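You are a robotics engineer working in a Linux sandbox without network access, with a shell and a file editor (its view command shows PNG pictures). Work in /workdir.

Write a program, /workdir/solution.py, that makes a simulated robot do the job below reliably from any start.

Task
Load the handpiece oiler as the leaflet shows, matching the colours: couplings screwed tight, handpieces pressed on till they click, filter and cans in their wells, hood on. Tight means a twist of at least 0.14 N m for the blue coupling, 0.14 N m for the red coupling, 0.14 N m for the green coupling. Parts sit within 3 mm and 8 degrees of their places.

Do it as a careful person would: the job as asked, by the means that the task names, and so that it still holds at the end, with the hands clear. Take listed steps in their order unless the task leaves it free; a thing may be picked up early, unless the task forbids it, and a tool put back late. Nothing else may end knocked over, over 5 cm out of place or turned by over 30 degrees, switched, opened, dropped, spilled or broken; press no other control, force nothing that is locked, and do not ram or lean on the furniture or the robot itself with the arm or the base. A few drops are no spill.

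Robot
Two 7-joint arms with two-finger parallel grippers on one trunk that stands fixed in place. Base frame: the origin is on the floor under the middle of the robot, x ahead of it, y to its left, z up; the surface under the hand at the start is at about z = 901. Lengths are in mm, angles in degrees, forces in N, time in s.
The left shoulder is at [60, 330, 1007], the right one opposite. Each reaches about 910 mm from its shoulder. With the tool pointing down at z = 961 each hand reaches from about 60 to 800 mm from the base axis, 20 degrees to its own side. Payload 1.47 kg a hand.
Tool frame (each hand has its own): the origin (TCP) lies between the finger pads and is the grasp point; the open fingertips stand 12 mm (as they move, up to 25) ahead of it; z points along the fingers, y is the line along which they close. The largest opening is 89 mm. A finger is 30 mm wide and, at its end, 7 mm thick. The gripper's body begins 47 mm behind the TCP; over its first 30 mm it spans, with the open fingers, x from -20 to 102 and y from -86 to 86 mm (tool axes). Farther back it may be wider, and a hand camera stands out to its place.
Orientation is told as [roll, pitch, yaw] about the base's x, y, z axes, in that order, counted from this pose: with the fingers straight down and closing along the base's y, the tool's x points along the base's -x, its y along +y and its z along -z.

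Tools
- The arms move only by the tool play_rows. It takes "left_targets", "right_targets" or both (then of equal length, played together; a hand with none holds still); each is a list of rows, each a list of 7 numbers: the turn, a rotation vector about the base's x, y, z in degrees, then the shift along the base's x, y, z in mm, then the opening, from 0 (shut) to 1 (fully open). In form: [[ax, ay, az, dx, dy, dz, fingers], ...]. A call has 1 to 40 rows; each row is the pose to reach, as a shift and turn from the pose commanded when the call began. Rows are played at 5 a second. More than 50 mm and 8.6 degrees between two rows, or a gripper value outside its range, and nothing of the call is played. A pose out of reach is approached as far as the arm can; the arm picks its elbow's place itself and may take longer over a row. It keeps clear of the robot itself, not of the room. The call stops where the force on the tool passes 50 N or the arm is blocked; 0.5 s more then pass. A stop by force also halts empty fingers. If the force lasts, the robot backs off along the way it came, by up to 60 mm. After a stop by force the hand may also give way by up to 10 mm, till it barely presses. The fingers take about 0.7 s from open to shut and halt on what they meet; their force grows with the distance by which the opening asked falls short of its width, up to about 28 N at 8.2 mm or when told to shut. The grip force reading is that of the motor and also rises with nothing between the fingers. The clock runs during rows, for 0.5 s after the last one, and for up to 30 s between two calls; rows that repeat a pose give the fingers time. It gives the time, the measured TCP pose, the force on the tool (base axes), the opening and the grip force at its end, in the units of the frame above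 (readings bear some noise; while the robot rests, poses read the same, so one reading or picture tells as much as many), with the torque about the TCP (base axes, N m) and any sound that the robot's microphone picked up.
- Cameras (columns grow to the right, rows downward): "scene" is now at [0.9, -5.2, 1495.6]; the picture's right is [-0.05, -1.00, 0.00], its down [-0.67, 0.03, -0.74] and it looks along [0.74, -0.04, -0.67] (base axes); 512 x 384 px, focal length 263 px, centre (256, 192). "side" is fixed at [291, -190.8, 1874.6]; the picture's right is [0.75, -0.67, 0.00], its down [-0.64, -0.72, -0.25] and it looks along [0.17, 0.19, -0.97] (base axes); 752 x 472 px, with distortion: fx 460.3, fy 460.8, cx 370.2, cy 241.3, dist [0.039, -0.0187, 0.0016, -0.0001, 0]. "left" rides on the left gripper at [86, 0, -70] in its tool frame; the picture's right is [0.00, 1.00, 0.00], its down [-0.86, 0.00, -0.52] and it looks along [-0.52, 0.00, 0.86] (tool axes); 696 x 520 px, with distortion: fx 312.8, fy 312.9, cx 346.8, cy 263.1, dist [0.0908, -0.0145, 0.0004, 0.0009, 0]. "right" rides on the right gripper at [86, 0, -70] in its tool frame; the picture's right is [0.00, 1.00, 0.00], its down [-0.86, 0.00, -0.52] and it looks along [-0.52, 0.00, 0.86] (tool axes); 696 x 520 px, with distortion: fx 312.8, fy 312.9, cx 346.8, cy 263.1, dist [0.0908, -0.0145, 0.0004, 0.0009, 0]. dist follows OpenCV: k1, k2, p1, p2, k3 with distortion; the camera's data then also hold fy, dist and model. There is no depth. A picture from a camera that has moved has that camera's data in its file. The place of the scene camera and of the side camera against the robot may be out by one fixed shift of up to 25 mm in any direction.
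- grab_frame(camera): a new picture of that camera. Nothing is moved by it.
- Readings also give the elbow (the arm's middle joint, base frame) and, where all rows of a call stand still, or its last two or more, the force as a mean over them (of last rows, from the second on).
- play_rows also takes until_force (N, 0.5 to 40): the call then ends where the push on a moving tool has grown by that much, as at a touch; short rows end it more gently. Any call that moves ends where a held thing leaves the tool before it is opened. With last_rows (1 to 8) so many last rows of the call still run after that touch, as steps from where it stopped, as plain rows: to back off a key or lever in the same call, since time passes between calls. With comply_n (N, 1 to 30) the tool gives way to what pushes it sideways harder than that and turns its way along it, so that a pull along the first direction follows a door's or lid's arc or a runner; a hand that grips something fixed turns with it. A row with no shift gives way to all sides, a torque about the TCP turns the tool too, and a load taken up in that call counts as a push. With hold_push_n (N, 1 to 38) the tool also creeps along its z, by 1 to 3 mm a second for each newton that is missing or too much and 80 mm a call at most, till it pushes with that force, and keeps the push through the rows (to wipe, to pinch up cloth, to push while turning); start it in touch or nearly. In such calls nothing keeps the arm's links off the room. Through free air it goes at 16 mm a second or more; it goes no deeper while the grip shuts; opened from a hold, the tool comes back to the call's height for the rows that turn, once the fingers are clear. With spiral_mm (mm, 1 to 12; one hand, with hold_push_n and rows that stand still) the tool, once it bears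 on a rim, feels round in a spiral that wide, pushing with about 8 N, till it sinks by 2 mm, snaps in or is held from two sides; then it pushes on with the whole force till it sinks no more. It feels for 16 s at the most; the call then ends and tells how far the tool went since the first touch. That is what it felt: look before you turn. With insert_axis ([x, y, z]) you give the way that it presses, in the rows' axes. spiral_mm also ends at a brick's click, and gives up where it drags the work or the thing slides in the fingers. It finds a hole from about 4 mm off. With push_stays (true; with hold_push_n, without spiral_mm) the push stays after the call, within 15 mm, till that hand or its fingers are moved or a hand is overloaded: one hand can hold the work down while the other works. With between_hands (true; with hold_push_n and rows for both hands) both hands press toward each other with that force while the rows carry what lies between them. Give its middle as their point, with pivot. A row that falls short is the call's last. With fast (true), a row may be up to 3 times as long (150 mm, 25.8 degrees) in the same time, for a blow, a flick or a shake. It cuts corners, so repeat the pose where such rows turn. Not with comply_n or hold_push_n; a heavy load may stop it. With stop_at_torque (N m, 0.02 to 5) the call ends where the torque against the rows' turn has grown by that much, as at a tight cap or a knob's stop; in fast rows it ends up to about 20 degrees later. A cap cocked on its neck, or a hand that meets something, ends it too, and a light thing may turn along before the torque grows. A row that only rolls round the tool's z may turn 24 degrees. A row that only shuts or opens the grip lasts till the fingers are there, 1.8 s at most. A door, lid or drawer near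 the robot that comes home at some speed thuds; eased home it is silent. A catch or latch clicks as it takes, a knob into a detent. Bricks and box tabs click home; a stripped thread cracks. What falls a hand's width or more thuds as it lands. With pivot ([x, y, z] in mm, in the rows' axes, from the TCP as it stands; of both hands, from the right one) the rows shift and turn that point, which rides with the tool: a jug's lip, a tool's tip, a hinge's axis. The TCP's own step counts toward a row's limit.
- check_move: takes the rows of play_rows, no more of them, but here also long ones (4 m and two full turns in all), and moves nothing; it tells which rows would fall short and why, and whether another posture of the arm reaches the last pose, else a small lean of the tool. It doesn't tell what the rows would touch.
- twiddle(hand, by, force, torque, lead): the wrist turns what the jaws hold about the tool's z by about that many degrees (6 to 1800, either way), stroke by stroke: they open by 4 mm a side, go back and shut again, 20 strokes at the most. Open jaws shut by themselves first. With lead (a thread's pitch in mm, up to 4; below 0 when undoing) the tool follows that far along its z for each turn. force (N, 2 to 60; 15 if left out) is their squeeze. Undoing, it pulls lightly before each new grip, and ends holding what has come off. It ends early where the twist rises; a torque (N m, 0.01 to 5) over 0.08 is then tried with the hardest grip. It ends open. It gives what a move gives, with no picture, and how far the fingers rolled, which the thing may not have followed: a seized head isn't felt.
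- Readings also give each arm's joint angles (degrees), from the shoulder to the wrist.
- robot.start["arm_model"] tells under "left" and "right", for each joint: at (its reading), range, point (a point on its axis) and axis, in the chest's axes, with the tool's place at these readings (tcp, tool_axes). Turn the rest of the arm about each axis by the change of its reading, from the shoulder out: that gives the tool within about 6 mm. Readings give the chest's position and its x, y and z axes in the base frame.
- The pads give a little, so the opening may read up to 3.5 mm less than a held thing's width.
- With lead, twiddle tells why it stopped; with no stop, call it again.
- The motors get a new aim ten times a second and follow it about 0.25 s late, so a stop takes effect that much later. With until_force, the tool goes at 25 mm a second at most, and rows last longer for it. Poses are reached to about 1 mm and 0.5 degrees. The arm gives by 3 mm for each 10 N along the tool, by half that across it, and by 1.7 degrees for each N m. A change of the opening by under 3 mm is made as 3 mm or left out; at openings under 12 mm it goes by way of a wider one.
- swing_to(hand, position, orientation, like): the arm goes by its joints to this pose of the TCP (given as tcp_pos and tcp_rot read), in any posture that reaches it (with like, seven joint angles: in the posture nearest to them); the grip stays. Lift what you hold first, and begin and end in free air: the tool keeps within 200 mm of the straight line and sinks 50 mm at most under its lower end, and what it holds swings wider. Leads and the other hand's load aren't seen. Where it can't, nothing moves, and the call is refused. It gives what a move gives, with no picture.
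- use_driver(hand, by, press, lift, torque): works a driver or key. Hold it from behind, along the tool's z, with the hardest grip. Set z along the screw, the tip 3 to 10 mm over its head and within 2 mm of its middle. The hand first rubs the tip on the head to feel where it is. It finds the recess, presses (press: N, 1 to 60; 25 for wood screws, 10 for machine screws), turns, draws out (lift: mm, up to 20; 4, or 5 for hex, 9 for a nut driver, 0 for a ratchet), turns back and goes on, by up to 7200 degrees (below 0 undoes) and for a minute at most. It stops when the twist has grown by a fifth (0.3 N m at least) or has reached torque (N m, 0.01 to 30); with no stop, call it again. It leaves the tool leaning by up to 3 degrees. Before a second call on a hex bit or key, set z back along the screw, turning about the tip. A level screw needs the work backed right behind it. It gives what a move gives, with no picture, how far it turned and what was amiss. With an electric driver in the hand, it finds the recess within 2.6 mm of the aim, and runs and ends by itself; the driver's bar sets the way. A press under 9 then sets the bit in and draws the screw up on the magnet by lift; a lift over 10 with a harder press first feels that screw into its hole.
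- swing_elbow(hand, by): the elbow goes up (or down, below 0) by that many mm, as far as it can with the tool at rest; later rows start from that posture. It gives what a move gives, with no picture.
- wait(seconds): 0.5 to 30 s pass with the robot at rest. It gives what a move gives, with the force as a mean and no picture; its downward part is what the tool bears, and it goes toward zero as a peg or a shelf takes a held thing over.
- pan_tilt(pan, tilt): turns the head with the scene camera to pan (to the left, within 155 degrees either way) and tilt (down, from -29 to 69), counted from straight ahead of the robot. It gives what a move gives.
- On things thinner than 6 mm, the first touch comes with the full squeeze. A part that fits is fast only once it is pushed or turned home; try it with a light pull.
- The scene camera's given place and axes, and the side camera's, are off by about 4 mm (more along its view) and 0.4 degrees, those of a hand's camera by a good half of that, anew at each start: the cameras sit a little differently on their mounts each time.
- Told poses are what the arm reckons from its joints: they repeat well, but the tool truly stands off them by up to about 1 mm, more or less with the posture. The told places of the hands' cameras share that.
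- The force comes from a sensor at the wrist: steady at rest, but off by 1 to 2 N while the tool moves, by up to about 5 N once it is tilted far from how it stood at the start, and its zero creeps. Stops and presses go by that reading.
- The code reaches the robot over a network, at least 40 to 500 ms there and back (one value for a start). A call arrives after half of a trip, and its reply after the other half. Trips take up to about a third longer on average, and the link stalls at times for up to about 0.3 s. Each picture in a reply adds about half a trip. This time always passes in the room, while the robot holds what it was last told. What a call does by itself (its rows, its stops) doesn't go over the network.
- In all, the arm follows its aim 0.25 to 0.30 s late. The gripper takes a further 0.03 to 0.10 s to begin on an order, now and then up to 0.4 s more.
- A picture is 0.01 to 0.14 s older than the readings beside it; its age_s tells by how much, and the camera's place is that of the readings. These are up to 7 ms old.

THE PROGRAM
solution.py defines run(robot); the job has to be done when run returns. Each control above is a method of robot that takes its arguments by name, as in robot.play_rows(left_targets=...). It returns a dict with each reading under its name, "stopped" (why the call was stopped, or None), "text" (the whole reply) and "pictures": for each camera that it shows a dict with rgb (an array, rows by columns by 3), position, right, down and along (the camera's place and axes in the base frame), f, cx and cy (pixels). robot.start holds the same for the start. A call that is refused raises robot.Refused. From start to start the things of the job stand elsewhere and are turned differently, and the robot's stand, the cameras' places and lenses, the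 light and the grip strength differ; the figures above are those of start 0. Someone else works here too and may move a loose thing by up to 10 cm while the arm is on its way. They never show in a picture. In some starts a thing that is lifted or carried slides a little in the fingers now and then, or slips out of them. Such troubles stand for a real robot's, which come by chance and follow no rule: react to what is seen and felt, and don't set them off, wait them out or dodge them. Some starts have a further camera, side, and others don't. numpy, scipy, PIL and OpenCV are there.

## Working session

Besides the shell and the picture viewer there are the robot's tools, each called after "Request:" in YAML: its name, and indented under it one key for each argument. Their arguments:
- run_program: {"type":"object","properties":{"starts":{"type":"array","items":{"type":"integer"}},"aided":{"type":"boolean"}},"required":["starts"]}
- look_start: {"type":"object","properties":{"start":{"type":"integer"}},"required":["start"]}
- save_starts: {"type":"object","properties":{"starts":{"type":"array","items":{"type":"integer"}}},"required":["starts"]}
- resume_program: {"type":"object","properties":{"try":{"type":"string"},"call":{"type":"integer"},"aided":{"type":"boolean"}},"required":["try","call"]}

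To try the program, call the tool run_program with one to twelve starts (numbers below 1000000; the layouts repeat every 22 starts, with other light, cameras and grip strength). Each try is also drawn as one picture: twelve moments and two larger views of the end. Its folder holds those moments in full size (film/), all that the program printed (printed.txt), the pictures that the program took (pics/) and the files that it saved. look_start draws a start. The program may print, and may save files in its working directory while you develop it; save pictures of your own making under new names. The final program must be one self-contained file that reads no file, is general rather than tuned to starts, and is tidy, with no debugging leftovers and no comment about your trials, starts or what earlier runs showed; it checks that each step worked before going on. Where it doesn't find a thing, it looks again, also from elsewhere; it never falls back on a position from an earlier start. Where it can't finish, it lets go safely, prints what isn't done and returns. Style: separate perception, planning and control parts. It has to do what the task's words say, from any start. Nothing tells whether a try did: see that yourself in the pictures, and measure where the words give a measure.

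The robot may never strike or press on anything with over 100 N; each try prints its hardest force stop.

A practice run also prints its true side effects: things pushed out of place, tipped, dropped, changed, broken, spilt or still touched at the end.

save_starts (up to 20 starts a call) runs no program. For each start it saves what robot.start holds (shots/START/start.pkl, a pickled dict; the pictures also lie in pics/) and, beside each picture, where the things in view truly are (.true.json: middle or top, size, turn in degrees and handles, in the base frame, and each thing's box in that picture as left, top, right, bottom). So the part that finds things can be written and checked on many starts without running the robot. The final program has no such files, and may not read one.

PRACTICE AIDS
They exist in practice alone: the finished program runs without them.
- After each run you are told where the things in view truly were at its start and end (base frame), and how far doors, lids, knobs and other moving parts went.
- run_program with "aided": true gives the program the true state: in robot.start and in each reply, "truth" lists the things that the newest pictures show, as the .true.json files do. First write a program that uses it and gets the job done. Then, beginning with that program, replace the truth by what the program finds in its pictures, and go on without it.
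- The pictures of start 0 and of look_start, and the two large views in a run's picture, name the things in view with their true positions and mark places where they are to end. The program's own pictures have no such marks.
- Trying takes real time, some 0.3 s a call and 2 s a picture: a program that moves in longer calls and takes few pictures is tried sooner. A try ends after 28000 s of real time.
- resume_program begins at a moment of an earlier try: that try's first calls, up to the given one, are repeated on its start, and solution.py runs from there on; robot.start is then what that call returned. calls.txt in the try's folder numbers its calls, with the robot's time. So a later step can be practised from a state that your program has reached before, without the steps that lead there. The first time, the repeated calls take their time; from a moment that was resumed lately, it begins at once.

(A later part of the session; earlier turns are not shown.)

```bash
cd /workdir; ls runs/020_start113 | head; cat dev/f.sh; cat dev/harness.py; cat dev/extra.py; cat dev/rec.py
```

```text
calls.txt
film
film.png
log.txt
pics
printed.txt
rec.pkl
solution.py
#!/bin/sh
awk -v a=$2 -v b=$3 '{ if ($1+0>0) n=$1+0; if (n>=a && n<=b) print }' /workdir/runs/$1/log.txt | grep -v "PIC\|anchor\|play_ \[0. 0. 0.\]  at.*gap 8[89]" | { if [ -z "$4" ]; then grep -v " swing .*gap [0-9.]*  $"; else cat; fi; } | sed -E 's/stopped in row.*/STOP/; s/\{.until_force.: ([0-9]+).0\}/uf\1/; s/\{.hold_push.*-1\]\}/SPIRAL/; s/, / /g; s/  +/ /g; s/\[ /[/g; s/ \([0-9.]+s\)$//; s/(at \[[^]]*\]) \[[^]]*\]/\1/; s/(F \[[^]]*\]) \[[^]]*\]/\1/; s/the (left|right) tool went since the first touch//' | cut -c1-200


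# ---------------------------------------------------------------- dev harness (not in the final program)
import pickle as _pk, time as _time, traceback as _tb, functools as _ft
np.set_printoptions(precision=1, suppress=True, linewidth=200)
_print = print
_T = {}; _J = []; _N = [0]; _REC = []
def _log(*a):
    with open('log.txt', 'a') as f: _print(*a, file=f)
def print(*a):
    _log('!!', _N[0], *a)
    import sys as _s
    if _s.exc_info()[1] is not None and not isinstance(_s.exc_info()[1], Trouble): _log('!! CRASH', _tb.format_exc()[-900:])
def _upd(r):
    for t in r.get('truth') or []:
        if 'size' in t: _T[t['name'].replace('-ringed', '')] = dict(t, n=_N[0])
def _pp(p): return None if p is None else (p.p.copy(), p.R.copy())
def _state():
    j = _J[0]; r = j.room
    d = dict(n=_N[0], truth=dict(_T), readings={k: v for k, v in j.hands['left'].link.readings.items() if k not in ('pictures', 'text', 'truth')},
             hands={s: dict(mount=_pp(h.mount), told=_pp(h.told_mount), load=h.load and h.load.name, lit=_pp(h.load_in_tool), aim=_pp(h.aim), opening=h.opening) for s, h in j.hands.items()})
    if r:
        d.update(oiler=_pp(r.oiler.pose), scale=r.scale, parts={p.name: (_pp(p.pose), p.done, p.lost) for p in r.parts},
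                 fixed=[(t.name, _pp(t.pose), t.margin, [(type(s).__name__, s.colour, s.low, s.high) + ((s.radius,) if isinstance(s, Round) else ()) for s in t.solids]) for t in r.fixed if t.name != 'oiler'])
    return d
def _rec(kind, **k):
    with open('rec.pkl', 'ab') as f: _pk.dump(dict(_state(), kind=kind, **k), f)
_call0, _pic0 = Link.call, Link.picture
def _call(self, control, **a):
    h = a.get('hand') or ('left' if 'left_targets' in a else 'right')
    _N[0] += 1
    try: r = _call0(self, control, **a)
    except Trouble as e: _log(_N[0], 'REFUSED', e, np.array(a.get('position', 0)), np.array(a.get('like', 0))); _N[0] -= 0; raise
    _upd(r)
    if control != 'wait' or r.get('heard'):
        o = {k: v for k, v in a.items() if k not in ('hand', 'position', 'orientation', 'like') and not k.endswith('targets')}
        x = {k: v for k, v in r.items() if not k.startswith(('left', 'right', 'chest', 'head', 'time', 'text', 'stopped', 'truth', 'pictures'))}
        rows = a.get(h + '_targets')
        _log(_N[0], '%.0f' % r['time'], h[0], control[:5], np.array(rows[-1][3:6]) if rows else '', o or '', 'at', r[h + '_tcp_pos'], r[h + '_tcp_rot'],
             *(('F', r[h + '_force'], r[h + '_wrist_torque']) if control != 'swing_to' else ('q', np.round(r[h + '_joint angles']).astype(int))), 'gap', r[h + '_finger_gap'], (r['stopped'] or '')[:110], x or '')
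    return r
def _pic(self, camera):
    _N[0] += 1
    r = self.robot.grab_frame(camera=camera); _upd(r); _log(_N[0], 'PIC', camera)
    p = dict(r['pictures'][camera]); p['n'] = _N[0]
    _rec('pic', cam=camera)
    return p
Link.call, Link.picture = _call, _pic
_vi = View.__init__
def _vinit(self, p): _vi(self, p); self.n = p.get('n')
View.__init__ = _vinit
_ji = Job.__init__
def _jinit(self, robot): _J[:] = [self]; _ji(self, robot); _upd(robot.start); _rec('init', model=robot.start['arm_model'])
Job.__init__ = _jinit
def _cmp(part, pose):
    if pose is None: return 'None'
    r = _J[0].room; t = _T.get(part.name)
    c = np.vstack([pose.at(s.corners(24)) for s in part.solids]); l = np.vstack([s.corners(24) for s in part.solids])
    mid = pose.at((l.min(0) + l.max(0)) / 2)
    s = 'foot %s tilt %.1f az %.0f yaw %.1f' % (pose.p, angle_between(pose.z, UP), azimuth(pose.z), azimuth(pose.x))
    if norm(level(pose.p - r.seat_of(part).p)) < 20: s += ' seatoff %s' % r.seat_of(part).local(pose.p)
    if t: s += ' | TRUE(%d) err %s tilt %s yaw %.0f' % (t['n'], mid - t['centre'], t['tilt'], wrap(t['yaw'] + 90))
    return s
def _wrapf(owner, name, say):
    f = owner[name] if isinstance(owner, dict) else getattr(owner, name)
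    def g(*a, **k):
        t0 = _time.process_time(); pre = say(None, *a, **k) if getattr(say, 'pre', 0) else None
        r = f(*a, **k); m = say([r], *a, **k)
        if m: _log('   ', name, m, '(%.1fs)' % (_time.process_time() - t0))
        return r
    if isinstance(owner, dict): owner[name] = g
    else: setattr(owner, name, g)
def _pre(f): f.pre = 1; return f
def _hs(h): return 'None' if not h else '%s lean %d cam %d open %d' % (h.side[0], angle_between(h.pose.z, -UP), azimuth(h.pose.x), h.opening)
_G = globals()
_wrapf(Room, 'find', _pre(lambda r, self, part, views, *a: _rec('find', part=part.name, views=[(v.n, _pp(v.camera)) for v in views]) if r is None else '%s %s' % (part.name, _cmp(part, r[0]))))
_wrapf(_G, 'find_held', _pre(lambda r, sights, part, tool, *a: _rec('held', part=part.name, views=[(s.view.n, _pp(s.view.camera)) for s in sights], tool=_pp(tool)) if r is None else
       '%s sure %.2f slid %s %.1f %s' % (part.name, r[0][1], tool.R.T @ (r[0][0].p - part.pose.p), angle_between(r[0][0].z, part.pose.z), _cmp(part, r[0][0]))))
def _anch(r, sight, oiler):
    view = sight.view
    if r is None: view.before = view.camera; return
    return 'pic %s %s shift %s' % (view.n, r[0], (view.camera @ view.before.inv()).at(oiler.pose.at([0, 0, 50])) - oiler.pose.at([0, 0, 50]))
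_wrapf(_G, 'anchor', _pre(_anch))
_wrapf(_G, 'find_oiler', lambda r, *a: str(r[0] and (r[0][0].p, round(azimuth(r[0][0].x), 1), round(r[0][1], 3))))
_wrapf(_G, 'find_mount', lambda r, *a: '%s %.2f' % (r[0][0].p, r[0][1]))
_wrapf(_G, 'find_seated', lambda r, *a: 'sure %.2f' % r[0][1])
_wrapf(_G, 'find_part', lambda r, *a: 'sure %.2f' % r[0][1] if r[0][1] < .6 else '')
_wrapf(_G, 'find_surroundings', lambda r, *a: str([(t.name, t.pose.p.round(), np.round(t.solids[0].low), np.round(t.solids[0].high)) for t in r[0]]).replace('array', ''))
_wrapf(_G, 'route', lambda r, arm, a, b, *x: '' if r[0] else (_rec('route', a=a, b=b, y=arm.shoulder[1]), 'NONE %s %s' % (a, b))[1])
_wrapf(_G, 'viewpoints', lambda r, *a: '' if r[0] else 'NONE')
_wrapf(Room, 'moved', lambda r, *a: r[0] and str([p.name for p in r[0]]))
_wrapf(Room, 'shift_of', _pre(lambda r, self, part, views: _rec('shift', part=part.name, views=[(v.n, _pp(v.camera)) for v in views]) if r is None else '%s %s' % (r[0], _cmp(part, part.pose.shifted(0 if r[0] is None else r[0])))))
_wrapf(Planner, 'next_move', _pre(lambda r, self, part, *a: _rec('plan', part=part.name) if r is None else 'NONE' if not r[0] else '%s: %s -> %s seat %s merit %.1f' % (r[0].part.name, _hs(r[0].take), _hs(r[0].leave), r[0].to_seat, r[0].merit)))
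_wrapf(Job, 'load', _pre(lambda r, self, part: (_rec('load', part=part.name), _log('======', _N[0], part.name))[0] if r is None else 'DONE ' + part.name))
_run = run
def run(robot):
    t0 = _time.time()
    try: _run(robot)
    except BaseException: _log('!! CRASH', _tb.format_exc()[-900:])
    j = _J[0]
    print('calls', _N[0], 'sim %.0f s' % j.hands['left'].link.readings['time'], 'real %.0f s' % (_time.time() - t0), 'cpu %.0f' % _time.process_time(), 'done', j.room and sum(p.done for p in j.room.parts))
MOST_TROUBLES = 12
_loc = Job.locate
def _locate(self, part):
    global VIEW_DISTANCES
    _loc(self, part)
    if part.kind == 'handpiece' and part.pose.z[2] > .9 and (part.fastened or not self.room.near_seat(part)):
        hand = self.nearest_hand(part.centre); head = part.pose.at(part.solids[-1].middle)
        far = self.look_at(hand, [head], [(0, 45)] * 4, part)
        keep = VIEW_DISTANCES; VIEW_DISTANCES = (150, 175, 220)
        try: near = self.look_at(hand, [head], [(0, 35)] * 3 + [(35, 65)] * 3, part)
        finally: VIEW_DISTANCES = keep
        _rec('extra', part=part.name, far=[(v.n, _pp(v.camera)) for v in far], near=[(v.n, _pp(v.camera)) for v in near])
Job.locate = _locate
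import sys,pickle,glob,json,os
sys.path[:0]=['/workdir/tmp']
import lib
from lib import *
np.set_printoptions(precision=1,suppress=True,linewidth=190)
def P(x): return None if x is None else Pose(*x)
class Run:
    def __init__(s,name):
        s.dir=name if name.startswith('/') else sorted(glob.glob(f'/workdir/runs/{name}'))[-1]; s.R=[]
        with open(s.dir+'/rec.pkl','rb') as f:
            while True:
                try: s.R.append(pickle.load(f))
                except EOFError: break
        s.start=int(s.dir.split('start')[1])
        d=pickle.load(open('/workdir/shots/0/start.pkl','rb')); r=s.R[0]['readings']
        model=s.R[0].get('model') or d['arm_model']
        s.arms={h:Arm(model[h],Pose(r['chest position'],np.array(r['chest axes']).T)) for h in('left','right')}
        s.files=sorted(f for f in glob.glob(s.dir+'/pics/*.png') if not os.path.basename(f).startswith('000'))
        s.files.sort(key=lambda f:int(os.path.basename(f).split('_')[0]))
        pics=s.of('pic'); s.pic={e['n']:(e,f) for e,f in zip(pics,s.files[-len(pics):])} if len(s.files)>=len(pics) else {e['n']:(e,f) for e,f in zip(pics,s.files)}
    def of(s,kind,part=None): return [e for e in s.R if e['kind']==kind and (part is None or part in e.get('part',''))]
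    def at(s,n,kind=None): return [e for e in s.R if e['n']<=n and kind in(None,e['kind'])][-1]
    def view(s,n,cam=None):
        e,f=s.pic[n]; p=json.load(open(f[:-4]+'.json')); p['rgb']=cv2.imread(f)[:,:,::-1].copy()
        v=View(p); h=s.R[-1]['hands'][e['cam']]; v.raw=p['rgb']; v.n=n; v.tool=v.told@P(h['told']).inv(); v.side=e['cam']
        v.ride_on(v.tool,P(h['mount']),e['readings'][e['cam']+'_finger_gap'])
        if cam is not None: v.camera=P(cam)
        return v
    def views(s,e,raw=False): return [s.view(n,None if raw else c) for n,c in e['views']]
    def room(s,e):
        r=Room.__new__(Room); r.scale=e['scale']
        r.oiler=Thing('oiler',[x.scaled(r.scale) for x in OILER_MARKS+OILER_BODY],P(e['oiler']),margin=0)
        F=[Thing(n,[getattr(lib,x[0])(*x[1:]) for x in S],P(p),m) for n,p,m,S in e['fixed']]
        r.table,r.board=F[:2]; r.fixed=F[:2]+[r.oiler]+F[2:]; r.parts=make_parts(r.scale)
        r.mistaken=[]
        for p in r.parts: x=e['parts'][p.name]; p.pose,p.done=P(x[0]),x[1]; p.lost=x[2] if len(x)>2 else p.pose is None
        r.P={p.name:p for p in r.parts}
        return r
    def tool(s,e,h): return Pose(e['readings'][h+'_tcp_pos'],tool_axes(e['readings'][h+'_tcp_rot']))
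    def q(s,e,h): return np.array(e['readings'][h+'_joint angles'])
    def armthing(s,e,h): return arm_as_thing(s.arms[h],s.q(e,h),s.tool(e,h),e['readings'][h+'_finger_gap'])
def crop(v,centre,mm,px=360,draw=(),gain=1.0):
    """draw: (pose, solids, bgr)"""
    c=v.project(centre); r=mm*v.focal[0]/v.camera.local(centre)[2]; k=px/(2*r)
    up=unit(v.project(centre+UP*5)-c) if angle_between(v.camera.p-centre,UP)>20 else np.array([0,-1.])
    A=k*np.array([[-up[1],up[0]],[-up[0],-up[1]]]); M=np.column_stack([A,px/2-A@c])
    im=cv2.warpAffine(np.clip(v.raw[:,:,::-1]*gain,0,255).astype(np.uint8),M,(px,px),flags=cv2.INTER_CUBIC)
    for pose,solids,col in draw:
        for so in solids:
            pts=outline(v,pose,so,2.5)[0] if not isinstance(so,np.ndarray) else so
            for q in v.project(pose.at(pts))@A.T+M[:,2]: cv2.circle(im,tuple(np.round(q*8).astype(int)),6,col,-1,cv2.LINE_AA,3)
    cv2.putText(im,str(v.n),(3,14),0,.5,(0,0,255),1); return im
def sheet(ims,cols,f='/workdir/tmp/m.png'):
    ims=list(ims)
    while len(ims)%cols: ims.append(np.zeros_like(ims[0]))
    cv2.imwrite(f,np.vstack([np.hstack(ims[i:i+cols]) for i in range(0,len(ims),cols)]))
```

```bash
cd /workdir; cat src/s_job.py
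```

```text
# ======================================================================================
# The job
# ======================================================================================

TIGHT_TORQUE = 0.2  # N m; 0.14 is asked for, the rest allows for the sensor's error
TOUCH_FORCE, BUMP_FORCE, PRESS_FORCE = 4.0, 8.0, 43.0
MOST_TROUBLES = 30
SURVEY_POSES = ((400, 330, 45), (400, 70, 45), (540, 70, 35), (520, 150, 62), (540, 330, 40))  # ahead, outward, lean


class Job:
    """The whole job, step by step."""

    def __init__(self, robot):
        self.link = Link(robot)
        self.hands = {side: Hand(self.link, side) for side in ("left", "right")}
        self.room = self.planner = None
        self.alarms = []  # places from which parts seemed to have gone
        self.variety = Variety()

    # ---- Getting about

    def other(self, hand):
        return next(h for h in self.hands.values() if h is not hand)

    def way_to(self, hand, joints):
        if not self.room:
            return [joints]
        things = self.room.things(hand.load) + [self.other(hand).as_thing()]
        keep_up = hand.load_in_tool.z if hand.load and hand.load.kind == "hood" else None
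        return route(hand.arm, hand.joints, joints, hand.clouds(), things, keep_up)

    def go(self, hand, pose, joints=None, opening=None):
        """Takes a hand to a pose, round whatever stands in the way."""
        joints = hand.arm.solve(pose.p, pose.R)[0][0] if joints is None else joints
        opening = hand.opening if opening is None else opening
        hand.set_opening(min(opening, hand.opening))
        if norm(pose.p - hand.aim.p) > 2 or pose.angle_to(hand.aim) > 2:
            way = self.way_to(hand, joints)
            if way is None:
                raise NoWay(f"the {hand.side} hand has no free way")
            for stopover in way[:-1]:
                hand.swing(hand.arm.pose(stopover), stopover)
            hand.swing(pose, joints)
        hand.set_opening(opening)

    def park(self, hand):
        try:
            self.go(hand, hand.home)
        except NoWay:
            hand.draw_back(hand.aim.p[2] + 60, until_force=BUMP_FORCE)
            self.go(hand, hand.home)

    def working_hand(self, side):
        """This hand, with the other one out of its way."""
        self.park(self.other(self.hands[side]))
        return self.hands[side]

    def nearest_hand(self, point):
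        return self.working_hand("left" if point[1] > 0 else "right")

    @contextmanager
    def hovering(self, hold):
        """Brings a hand before a hold, and afterwards back there unless it has taken a part."""
        hand = self.working_hand(hold.side)
        self.go(hand, hold.back, hold.back_joints, hold.opening)
        try:
            yield hand
        finally:
            if not hand.load:
                hand.set_opening(hold.opening)
                hand.draw_back(hold.back.p[2])

    # ---- Looking

    def overview(self):
        """Views of the whole workplace from above."""
        views = []
        for side in self.hands:
            hand, own = self.working_hand(side), []
            for ahead, outward, lean in SURVEY_POSES:
                place = self.variety.stir([ahead, outward * hand.outward, 1170], (120, 200, 0))
                self.go(hand, Pose(place, tool_down(0, lean)), opening=WIDEST_GAP)
                own.append(hand.look())
            if not self.room:
                hand.calibrate(own)
            views += own
        return views

    def survey(self):
        """Finds the oiler and the loose parts, wherever they are by now."""
        room, views = self.room, self.overview()
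        oiler = find_oiler(room.sights(views, room.oiler) if room else [Sight(view, []) for view in views], SURFACE_Z)
        if not (oiler or room):
            raise Trouble("the oiler isn't in sight")
        if not room:
            self.room = Room(views, *oiler)
            self.planner = Planner(self.room, {side: hand.arm for side, hand in self.hands.items()}, self.variety)
        elif oiler:
            room.move_oiler(oiler[0])
        self.room.review(views)
        for point in self.room.hiding_places(views):
            if self.room.lost():
                with self.room.searching():
                    closer = self.look_at(self.nearest_hand(point), [point, point + 110 * UP], [(5, 50)] * 3)
                self.room.update(self.room.lost(), closer)
        for part in self.room.parts:
            part.done = part.done and (part.lost or self.room.at_seat(part))
        if not room:
            self.room.add_pegs()

    def look_at(self, hand, points, slopes, subject=None):
        """Close views of some points from different sides, one for each of these ranges of angles from the vertical."""
        views = []
        for slope in slopes:
            things = self.room.things() + [self.other(hand).as_thing()]
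            eyes = [view.camera.p for view in views]
            for pose, joints in viewpoints(hand.arm, hand.joints, hand.mount, np.array(points), slope, eyes, things,
                                           subject, self.variety):
                with suppress(NoWay):
                    self.go(hand, pose, joints, WIDEST_GAP)
                    views.append(hand.look())
                    break
        return views

    def anchor(self, views, also=()):
        """Corrects these views' cameras by the oiler, so that what they show is measured against it."""
        if not sum(anchor(sight, self.room.oiler) for sight in self.room.sights(views, self.room.oiler, also)):
            raise Trouble("the oiler isn't where it was")

    def check_others(self, views, part):
        """Makes sure that the parts round this one have not been moved. Each raises the alarm once at one place."""
        for other in self.room.moved(views):
            if other is not part and not any(norm(other.centre - place) < 10 for place in self.alarms):
                self.alarms.append(other.centre)
                raise Trouble(f"the {other.name} isn't where it was")

    def locate(self, part):
        """Measures a resting part's pose from close by."""
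        if part.lost:
            self.room.mistaken.clear()
            raise Trouble(f"the {part.name} is nowhere in sight")
        seated = self.room.near_seat(part)
        upright_band = isinstance(part.key, Band) and part.pose.z[2] > 0.8
        slopes = [(42, 65) if seated else (35, 60) if upright_band else (20, 52)] * 2
        hand = self.nearest_hand(part.centre)
        if part.kind == "handpiece":
            head = part.pose.at(part.solids[-1].middle)
            views = self.look_at(hand, [part.centre, head], slopes, part)
            views += self.look_at(hand, [head], [(10, 35)] * 2, part)
        else:
            views = self.look_at(hand, [part.centre, part.pose.at(part.marks[-1].middle)], slopes, part)
        if seated:
            self.anchor(views)
        self.room.update([part], views)
        if part.lost:
            self.room.mistaken.append((part, part.centre))
            raise Trouble(f"the {part.name} isn't where it was")
        self.check_others(views, part)

    def locate_load(self, hand):
        """Measures how a hand holds its part, with its own camera and the other hand's."""
        part, arm = hand.load, [hand.as_thing()]
        slopes = [(40, 75), (15, 75) if part.kind == "coupling" else (40, 75)]
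        views, own = self.look_at(self.other(hand), part.pose.at([8 * UP, part.key.middle]), slopes, part), hand.look()
        if self.room.oiler.distance(part.pose.p) < 60:
            for sight in self.room.sights(views, self.room.oiler, arm) + self.room.sights([own], self.room.oiler):
                anchor(sight, self.room.oiler)
        tool = own.camera @ hand.mount.inv()
        part.pose = part.pose.shifted(-tool.local(part.pose.at(part.height / 2 * UP))[1] * tool.y)
        pose, sureness = find_held(self.room.sights(views, part, arm) + self.room.sights([own], part), part, tool)
        if sureness < SURE:
            raise Trouble(f"the {part.name} can't be made out between the fingers")
        part.pose, hand.load_in_tool = pose, hand.pose.inv() @ pose

    def corrected(self, hand, pose):
        """A pose at the oiler as this hand has to aim for it, by where its own camera sees the oiler from here."""
        view = hand.look()
        told = view.camera
        self.anchor([view])
        return Pose((told @ view.camera.inv()).at(pose.p), pose.R)

    # ---- Moving parts

    @staticmethod
    def approach(hand, pose, part):
        """Brings the open fingers round a part; they may touch down a little early."""
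        free_force = hand.force
        hand.move(pose, 4, until_force=TOUCH_FORCE)
        hand.ease_off(free_force)
        if norm(hand.pose.p - pose.p) > 4.5:
            raise Trouble(f"the fingers met something on their way to the {part.name}")

    def take(self, part, hold):
        with self.hovering(hold) as hand:
            views = [hand.look()]
            shift = self.room.shift_of(part, views)
            if shift is None:
                part.lost = True
                raise Trouble(f"the {part.name} isn't where it was")
            self.check_others(views, part)
            part.pose = part.pose.shifted(shift)
            self.approach(hand, hold.pose.shifted(shift), part)
            hand.grip(part, hold.width)
        if not hand.move(hand.aim.shifted(hold.lifted.p - hold.pose.p), 6):
            raise Trouble(f"the {part.name} doesn't come free")
        return hand

    def line_up(self, hand, goal):
        """Brings the held part to a pose in free air, by what the cameras see."""
        part = hand.load
        for _ in range(4):
            self.locate_load(hand)
            R = goal.R if part.kind in ("handpiece", "hood") else turn_onto(part.pose.z, goal.z) @ part.pose.R
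            tilt = part.pose.angle_to(Pose(R=R))
            tool = (Pose(goal.p, R) @ hand.load_in_tool.inv()).shifted(hand.aim.p - hand.pose.p)
            if tilt > 5 and not self.planner.can_set_down(hand.side, part, tool):
                raise Trouble(f"the {part.name} has slid too far in the fingers")
            small = norm(goal.p - part.pose.p) < 8 and tilt < 5
            if not hand.move(tool, 4, until_force=BUMP_FORCE):
                raise Trouble(f"the {part.name} met something")
            if small:
                return
        raise Trouble(f"the {part.name} doesn't keep still in the fingers")

    def set_down(self, hand, hold, goal, entry):
        """Lowers the held part to a pose, through a guide of this depth, and lets go of it."""
        part = hand.load
        self.go(hand, hold.lifted, hold.lifted_joints)
        hover = entry + 12

        def short_of_goal(allowance=0):
            return entry and part.pose.p[2] - goal.p[2] > min(entry / 2, 4) + allowance

        try:
            hand.move(hold.pose.shifted(hover * UP), 5, until_force=TOUCH_FORCE)
            for _ in range(3):
                if goal.z[2] > 0.9:
                    self.line_up(hand, goal.shifted(hover * UP))
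                above, free_force = hand.aim, hand.force
                hand.move(above.shifted(-(hover + 3) * UP), 1.2, until_force=TOUCH_FORCE)
                sank = short_of_goal() and hand.feel_for_hole(3, 8)
                hand.ease_off(free_force)
                if not short_of_goal(2.5 if sank else 0):
                    break
                hand.move(above, 5)
            else:
                raise Trouble(f"the {part.name} doesn't go into its place")
            hand.let_go(hold.opening)
            if entry:
                part.pose = part.pose.shifted(level(goal.p - part.pose.p))
        finally:
            self.park(self.other(hand))
            hand.move(hand.aim.shifted((hold.lifted if hand.load else hold.back).p - hold.pose.p))

    def advance(self, part):
        """Moves a part to its seat, or does what has to come before that."""
        self.locate(part)
        if self.room.at_seat(part):
            return
        move = self.planner.next_move(part)
        if move and move.part is not part:
            self.locate(move.part)
            move = self.planner.move_away([move.part], part.centre)
        if not move:
            raise Trouble(f"there is no way to get hold of the {part.name}")
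        goal = move.goal
        hand = self.take(move.part, move.take)
        self.set_down(hand, move.leave, goal, part.entry - part.rest if move.to_seat else 0)

    # ---- Fastening

    def screw_tight(self, coupling):
        hold, stroke = self.planner.screwing_hold(coupling)
        if not hold:
            raise Trouble(f"there is no room to turn the {coupling.name}")
        with self.hovering(hold) as hand:
            start = self.corrected(hand, hold.pose)
            for _ in range(2400 // stroke):
                if not hand.move(start, 5, until_force=BUMP_FORCE):
                    raise Trouble(f"the fingers met something at the {coupling.name}")
                if hand.screw(stroke, TIGHT_TORQUE):
                    return
                hand.roll(turn_of(hold.pose.R @ hand.aim.R.T) @ hand.aim.z)
        raise Trouble(f"the {coupling.name} doesn't get tight")

    def press_home(self, handpiece):
        hold = self.planner.pressing_hold(handpiece)
        if not hold:
            raise Trouble(f"there is no room to press on the {handpiece.name}")
        with self.hovering(hold) as hand:
            crown = self.corrected(hand, hold.pose)
            if hand.move(crown.shifted(6 * unit(hold.pose.p - hold.back.p)), 2, until_force=TOUCH_FORCE):
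                raise Trouble(f"the fingers missed the {handpiece.name}")
            hand.press(PRESS_FORCE)
        if not self.link.clicked:
            raise Trouble(f"the {handpiece.name} didn't click")

    def swivel(self, handpiece):
        """Turns a handpiece that is still loose on its coupling until its head points the right way."""
        for _ in range(7):
            self.locate(handpiece)
            twist = self.room.twist_of(handpiece)
            if not self.room.at_seat(handpiece):
                break
            if abs(twist) < 4.5:
                return
            move = self.planner.swivelling_move(handpiece, -np.clip(twist - np.sign(twist), -45, 45))
            if not move:
                break
            with self.hovering(move.take) as hand:
                self.approach(hand, self.corrected(hand, move.take.pose), handpiece)
                hand.set_opening(0)
                hand.move(move.leave.pose.shifted(hand.aim.p - move.take.pose.p))
                handpiece.pose = move.goal
        raise Trouble(f"the {handpiece.name} can't be turned the right way")

    # ---- The whole job

    def load(self, part):
        """Brings a part to its seat, fastens it there and checks it."""
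        for _ in range(6):
            self.advance(part)
            if self.room.at_seat(part):
                break
        else:
            raise Trouble(f"the {part.name} doesn't get to its place")
        if part.kind == "coupling":
            self.screw_tight(part)
        if part.kind == "handpiece" and not (part.fastened or self.link.clicked):
            self.swivel(part)
            self.press_home(part)
        part.fastened = True
        self.locate(part)
        if not self.room.is_home(part):
            raise Trouble(f"the {part.name} doesn't sit right")
        part.done = True

    def free_hands(self):
        """Sets down what the hands hold."""
        for hand in self.hands.values():
            part = hand.load
            if part:
                hold = self.planner.put_aside(hand.side, part, hand.pose)
                if hold:
                    with suppress(NoWay):
                        self.go(hand, hold.lifted, hold.lifted_joints)
                height = hand.aim.p[2] - self.room.table.pose.p[2]
                hand.move(hand.aim.shifted(-height * UP), 2, until_force=TOUCH_FORCE)
                hand.let_go(min(hand.gap + 20, WIDEST_GAP))
                hand.draw_back(hand.aim.p[2] + 60)

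    def rest(self):
        self.free_hands()
        for side in ("left", "right", "left"):
            with suppress(NoWay):
                self.park(self.hands[side])

    def left_to_do(self):
        return [part for part in (self.room.parts if self.room else make_parts(1)) if part.lost or not part.done]

    def do(self):
        """Loads part after part. After a trouble it frees the hands, looks how things stand and goes on from there."""
        for _ in range(MOST_TROUBLES):
            try:
                self.rest()
                self.survey()
                for part in self.left_to_do():
                    self.load(part)
                    self.variety.amount = 0.0
                return
            except Exception as trouble:  # a fit or a plan that breaks down is a trouble like any other
                print(f"Trouble: {trouble}.")
                self.variety.amount = min(self.variety.amount + 0.1, 0.4)


def run(robot):
    job = Job(robot)
    job.do()
    with suppress(Trouble):
        job.rest()
    undone = ", ".join(part.name for part in job.left_to_do())
    print(f"Not loaded: {undone}." if undone else "The oiler is loaded.")
```

```bash
cd /workdir; sh dev/f.sh 020_start113 760 1000
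```

```text
 load DONE green handpiece
====== 782 mist filter
 find mist filter foot [427.1 308.6 907.7] tilt 0.0 az 0 yaw 0.0 | TRUE(790) err [-0.9 0.6 0.4] tilt 0 yaw 85
 next_move mist filter: l lean 9 cam 0 open 48 -> l lean 9 cam -28 open 48 seat True merit 2.5
791 1473 l play_ [0. 0. 0.] at [430.3 222.9 1028.4] F [0.0 0.8 0.4] gap 47.6 
 shift_of [-0.1 -0.6 0. ] foot [427. 308. 907.7] tilt 0.0 az 0 yaw 0.0 | TRUE(794) err [-1. -0. 0.4] tilt 0 yaw 85
795 1480 l play_ [4.7 -0.6 -54.8] uf4 at [422.0 308.0 969.4] F [0.0 0.2 0.2] gap 47.6 
796 1481 l play_ [0. 0. 0.] at [422.0 308.0 969.5] F [-0.1 0.3 0.4] gap 31.6 
797 1484 l play_ [0. 0. 45.] at [422.4 308.4 1014.8] F [0.0 0.6 -0.1] gap 31.6 
801 1492 l play_ [0. 0. -14.5] uf4 at [642.4 38.5 1048.1] F [0.3 0.1 0.0] gap 31.6 
 find_held mist filter sure 0.67 slid [1.1 -0.1 0.6] 0.1 foot [648.3 35.6 985.9] tilt 0.3 az 174 yaw -28.8 seatoff [1.7 -0.2 29.8] | TRUE(810) err [0.2 0.6 -0.4] tilt 0 yaw 56
811 1507 l play_ [-1.4 0.1 0.8] uf8 at [641.4 37.9 1049.5] F [0.1 -0.1 -0.1] gap 31.6 
812 1510 l play_ [0. 0. -33.5] uf4 at [641.1 37.8 1033.5] F [0.0 0.3 -0.7] gap 31.6 STOP
813 1529 l play_ [0. 0. 0.] SPIRAL at [638.1 39.5 1018.5] F [6.0 -3.6 7.3] gap 31.6 {'': [-3.0 1.8 0.2]}
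814 1530 l play_ [0. 0. 4.4] at [638.0 40.1 1018.4] F [7.1 -3.8 3.2] gap 31.6 
815 1531 l play_ [0. 0. 2.] at [637.7 40.3 1018.5] F [5.6 -2.9 1.2] gap 31.6 
816 1533 l play_ [0. 0. 0.] at [637.7 40.4 1018.5] F [0.1 0.1 0.4] gap 48.0 
819 1540 l play_ [-4.2 2.3 54.8] at [631.0 43.4 1072.2] F [0.1 0.2 0.7] gap 48.0 
 find_seated sure 0.61
 find mist filter foot [644.1 37.4 956.3] tilt 0.7 az 151 yaw -28.3 seatoff [-2.5 1.6 0.2] | TRUE(826) err [-0.2 1.5 -1. ] tilt 5 yaw 54
 load DONE mist filter
====== 826 cleaner can
 find cleaner can foot [629.9 352.1 931.8] tilt 90.0 az 94 yaw -86.2 | TRUE(833) err [-1.2 -1.5 -2.2] tilt 87 yaw 94
 next_move cleaner can: l lean 15 cam -86 open 63 -> l lean 0 cam 48 open 63 seat False merit 1.8
834 1586 l play_ [0. 0. 0.] at [692.2 395.0 1061.4] F [0.3 0.3 0.7] gap 64.0 
 shift_of [0.3 3.1 0. ] foot [630.2 355.3 931.8] tilt 90.0 az 94 yaw -86.2 | TRUE(838) err [-0.8 1.6 -2.2] tilt 87 yaw 94
839 1600 l play_ [13.7 4. -101.5] uf4 at [623.9 410.1 939.8] F [0.1 0.0 0.3] gap 64.0 
840 1602 l play_ [0. 0. 0.] at [624.0 410.0 940.1] F [0.0 0.1 0.1] gap 46.4 
841 1604 l play_ [0. 0. 45.] at [624.3 410.5 985.5] F [0.3 0.3 -1.6] gap 46.4 
 route NONE [-10.8 8. 2.4 108.8 1.3 48.3 -95.4] [47.9 -6.6 0. 121.2 0. 65.4 96.6]
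!! 841 Trouble: the left hand has no free way.
 route NONE [-10.8 8. 2.4 108.8 1.3 48.3 -95.4] [56. -19.8 0.2 134.2 -16.2 66.4 6.6]
842 1624 l play_ [0. 0. -77.3] uf4 at [624.7 410.5 940.3] F [-0.1 0.0 0.2] gap 46.4 STOP
843 1625 l play_ [0. 0. 0.] at [624.7 410.5 940.3] F [0.2 0.1 -0.1] gap 66.4 
844 1626 l play_ [-7.9 -0.5 60. ] at [616.4 409.6 1000.8] F [-0.1 -0.2 0.1] gap 66.8 
 find_oiler (array([590.9 34.6 915.5]) 1.2 np.float64(1.07))
 find cleaner can foot [629.7 353.4 931.8] tilt 90.0 az 93 yaw -87.2 | TRUE(878) err [-0.3 -0.2 -2.2] tilt 87 yaw 94
 find oil can foot [578. 231. 915.4] tilt 0.0 az 0 yaw -0.0 | TRUE(878) err [-1. 0. -0.1] tilt 0 yaw 77
====== 878 cleaner can
 find cleaner can foot [630.3 355.4 931.8] tilt 90.0 az 94 yaw -86.0 | TRUE(885) err [-1. 1.8 -2.2] tilt 87 yaw 94
 next_move cleaner can: l lean 29 cam 93 open 56 -> l lean 59 cam -103 open 56 seat True merit 1.8
886 1693 l play_ [0. 0. 0.] at [553.8 395.0 1060.5] F [0.4 0.1 0.4] gap 56.8 
 shift_of None foot [630.3 355.4 931.8] tilt 90.0 az 94 yaw -86.0 | TRUE(890) err [-1. 1.8 -2.2] tilt 87 yaw 94
891 1698 l play_ [0. 0. 0.] at [622.8 468.8 1014.4] F [0.2 -0.5 0.9] gap 56.8 
!! 891 Trouble: the cleaner can isn't where it was.
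 find_oiler (array([590.9 34.7 915.3]) 1.2 np.float64(1.07))
 find oil can foot [577.9 231.2 915.4] tilt 0.0 az 0 yaw -0.0 | TRUE(925) err [-1.1 0.2 -0.1] tilt 0 yaw 77
 find cleaner can foot [629.7 353.7 931.8] tilt 90.0 az 93 yaw -87.1 | TRUE(925) err [-0.4 0.2 -2.2] tilt 87 yaw 94
====== 925 cleaner can
 find cleaner can foot [630.1 355. 931.8] tilt 90.0 az 94 yaw -86.0 | TRUE(932) err [-1.1 1.4 -2.2] tilt 87 yaw 94
 next_move cleaner can: l lean 29 cam 93 open 56 -> l lean 59 cam -103 open 56 seat True merit 1.9
933 1765 l play_ [0. 0. 0.] at [536.2 407.8 1106.0] F [0.0 0.4 0.3] gap 56.8 
 shift_of None foot [630.1 355. 931.8] tilt 90.0 az 94 yaw -86.0 | TRUE(937) err [-1.1 1.4 -2.2] tilt 87 yaw 94
938 1770 l play_ [0. 0. 0.] at [622.3 468.1 1014.5] F [0.1 -0.2 0.9] gap 56.8 
!! 938 Trouble: the cleaner can isn't where it was.
 find_oiler (array([590.9 34.7 915.2]) 1.2 np.float64(1.07))
 find oil can foot [577.9 231.2 915.4] tilt 0.0 az 0 yaw -0.0 | TRUE(972) err [-1.1 0.2 -0.1] tilt 0 yaw 77
 find cleaner can foot [629.4 353.3 931.8] tilt 90.0 az 93 yaw -87.4 | TRUE(972) err [-0.3 -0.3 -2.2] tilt 87 yaw 94
====== 972 cleaner can
 find cleaner can foot [630.7 355.2 931.8] tilt 90.0 az 94 yaw -85.9 | TRUE(979) err [-0.8 1.6 -2.2] tilt 87 yaw 94
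 next_move cleaner can: l lean 29 cam 94 open 56 -> l lean 59 cam -103 open 56 seat True merit 1.9
980 1837 l play_ [0. 0. 0.] at [628.8 520.7 1106.4] F [0.3 0.8 0.5] gap 56.8 
 shift_of None foot [630.7 355.2 931.8] tilt 90.0 az 94 yaw -85.9 | TRUE(984) err [-0.8 1.6 -2.2] tilt 87 yaw 94
985 1844 l play_ [0. 0. 0.] at [623.4 456.8 1028.5] F [0.1 -0.3 0.4] gap 56.8 
!! 985 Trouble: the cleaner can isn't where it was.
```

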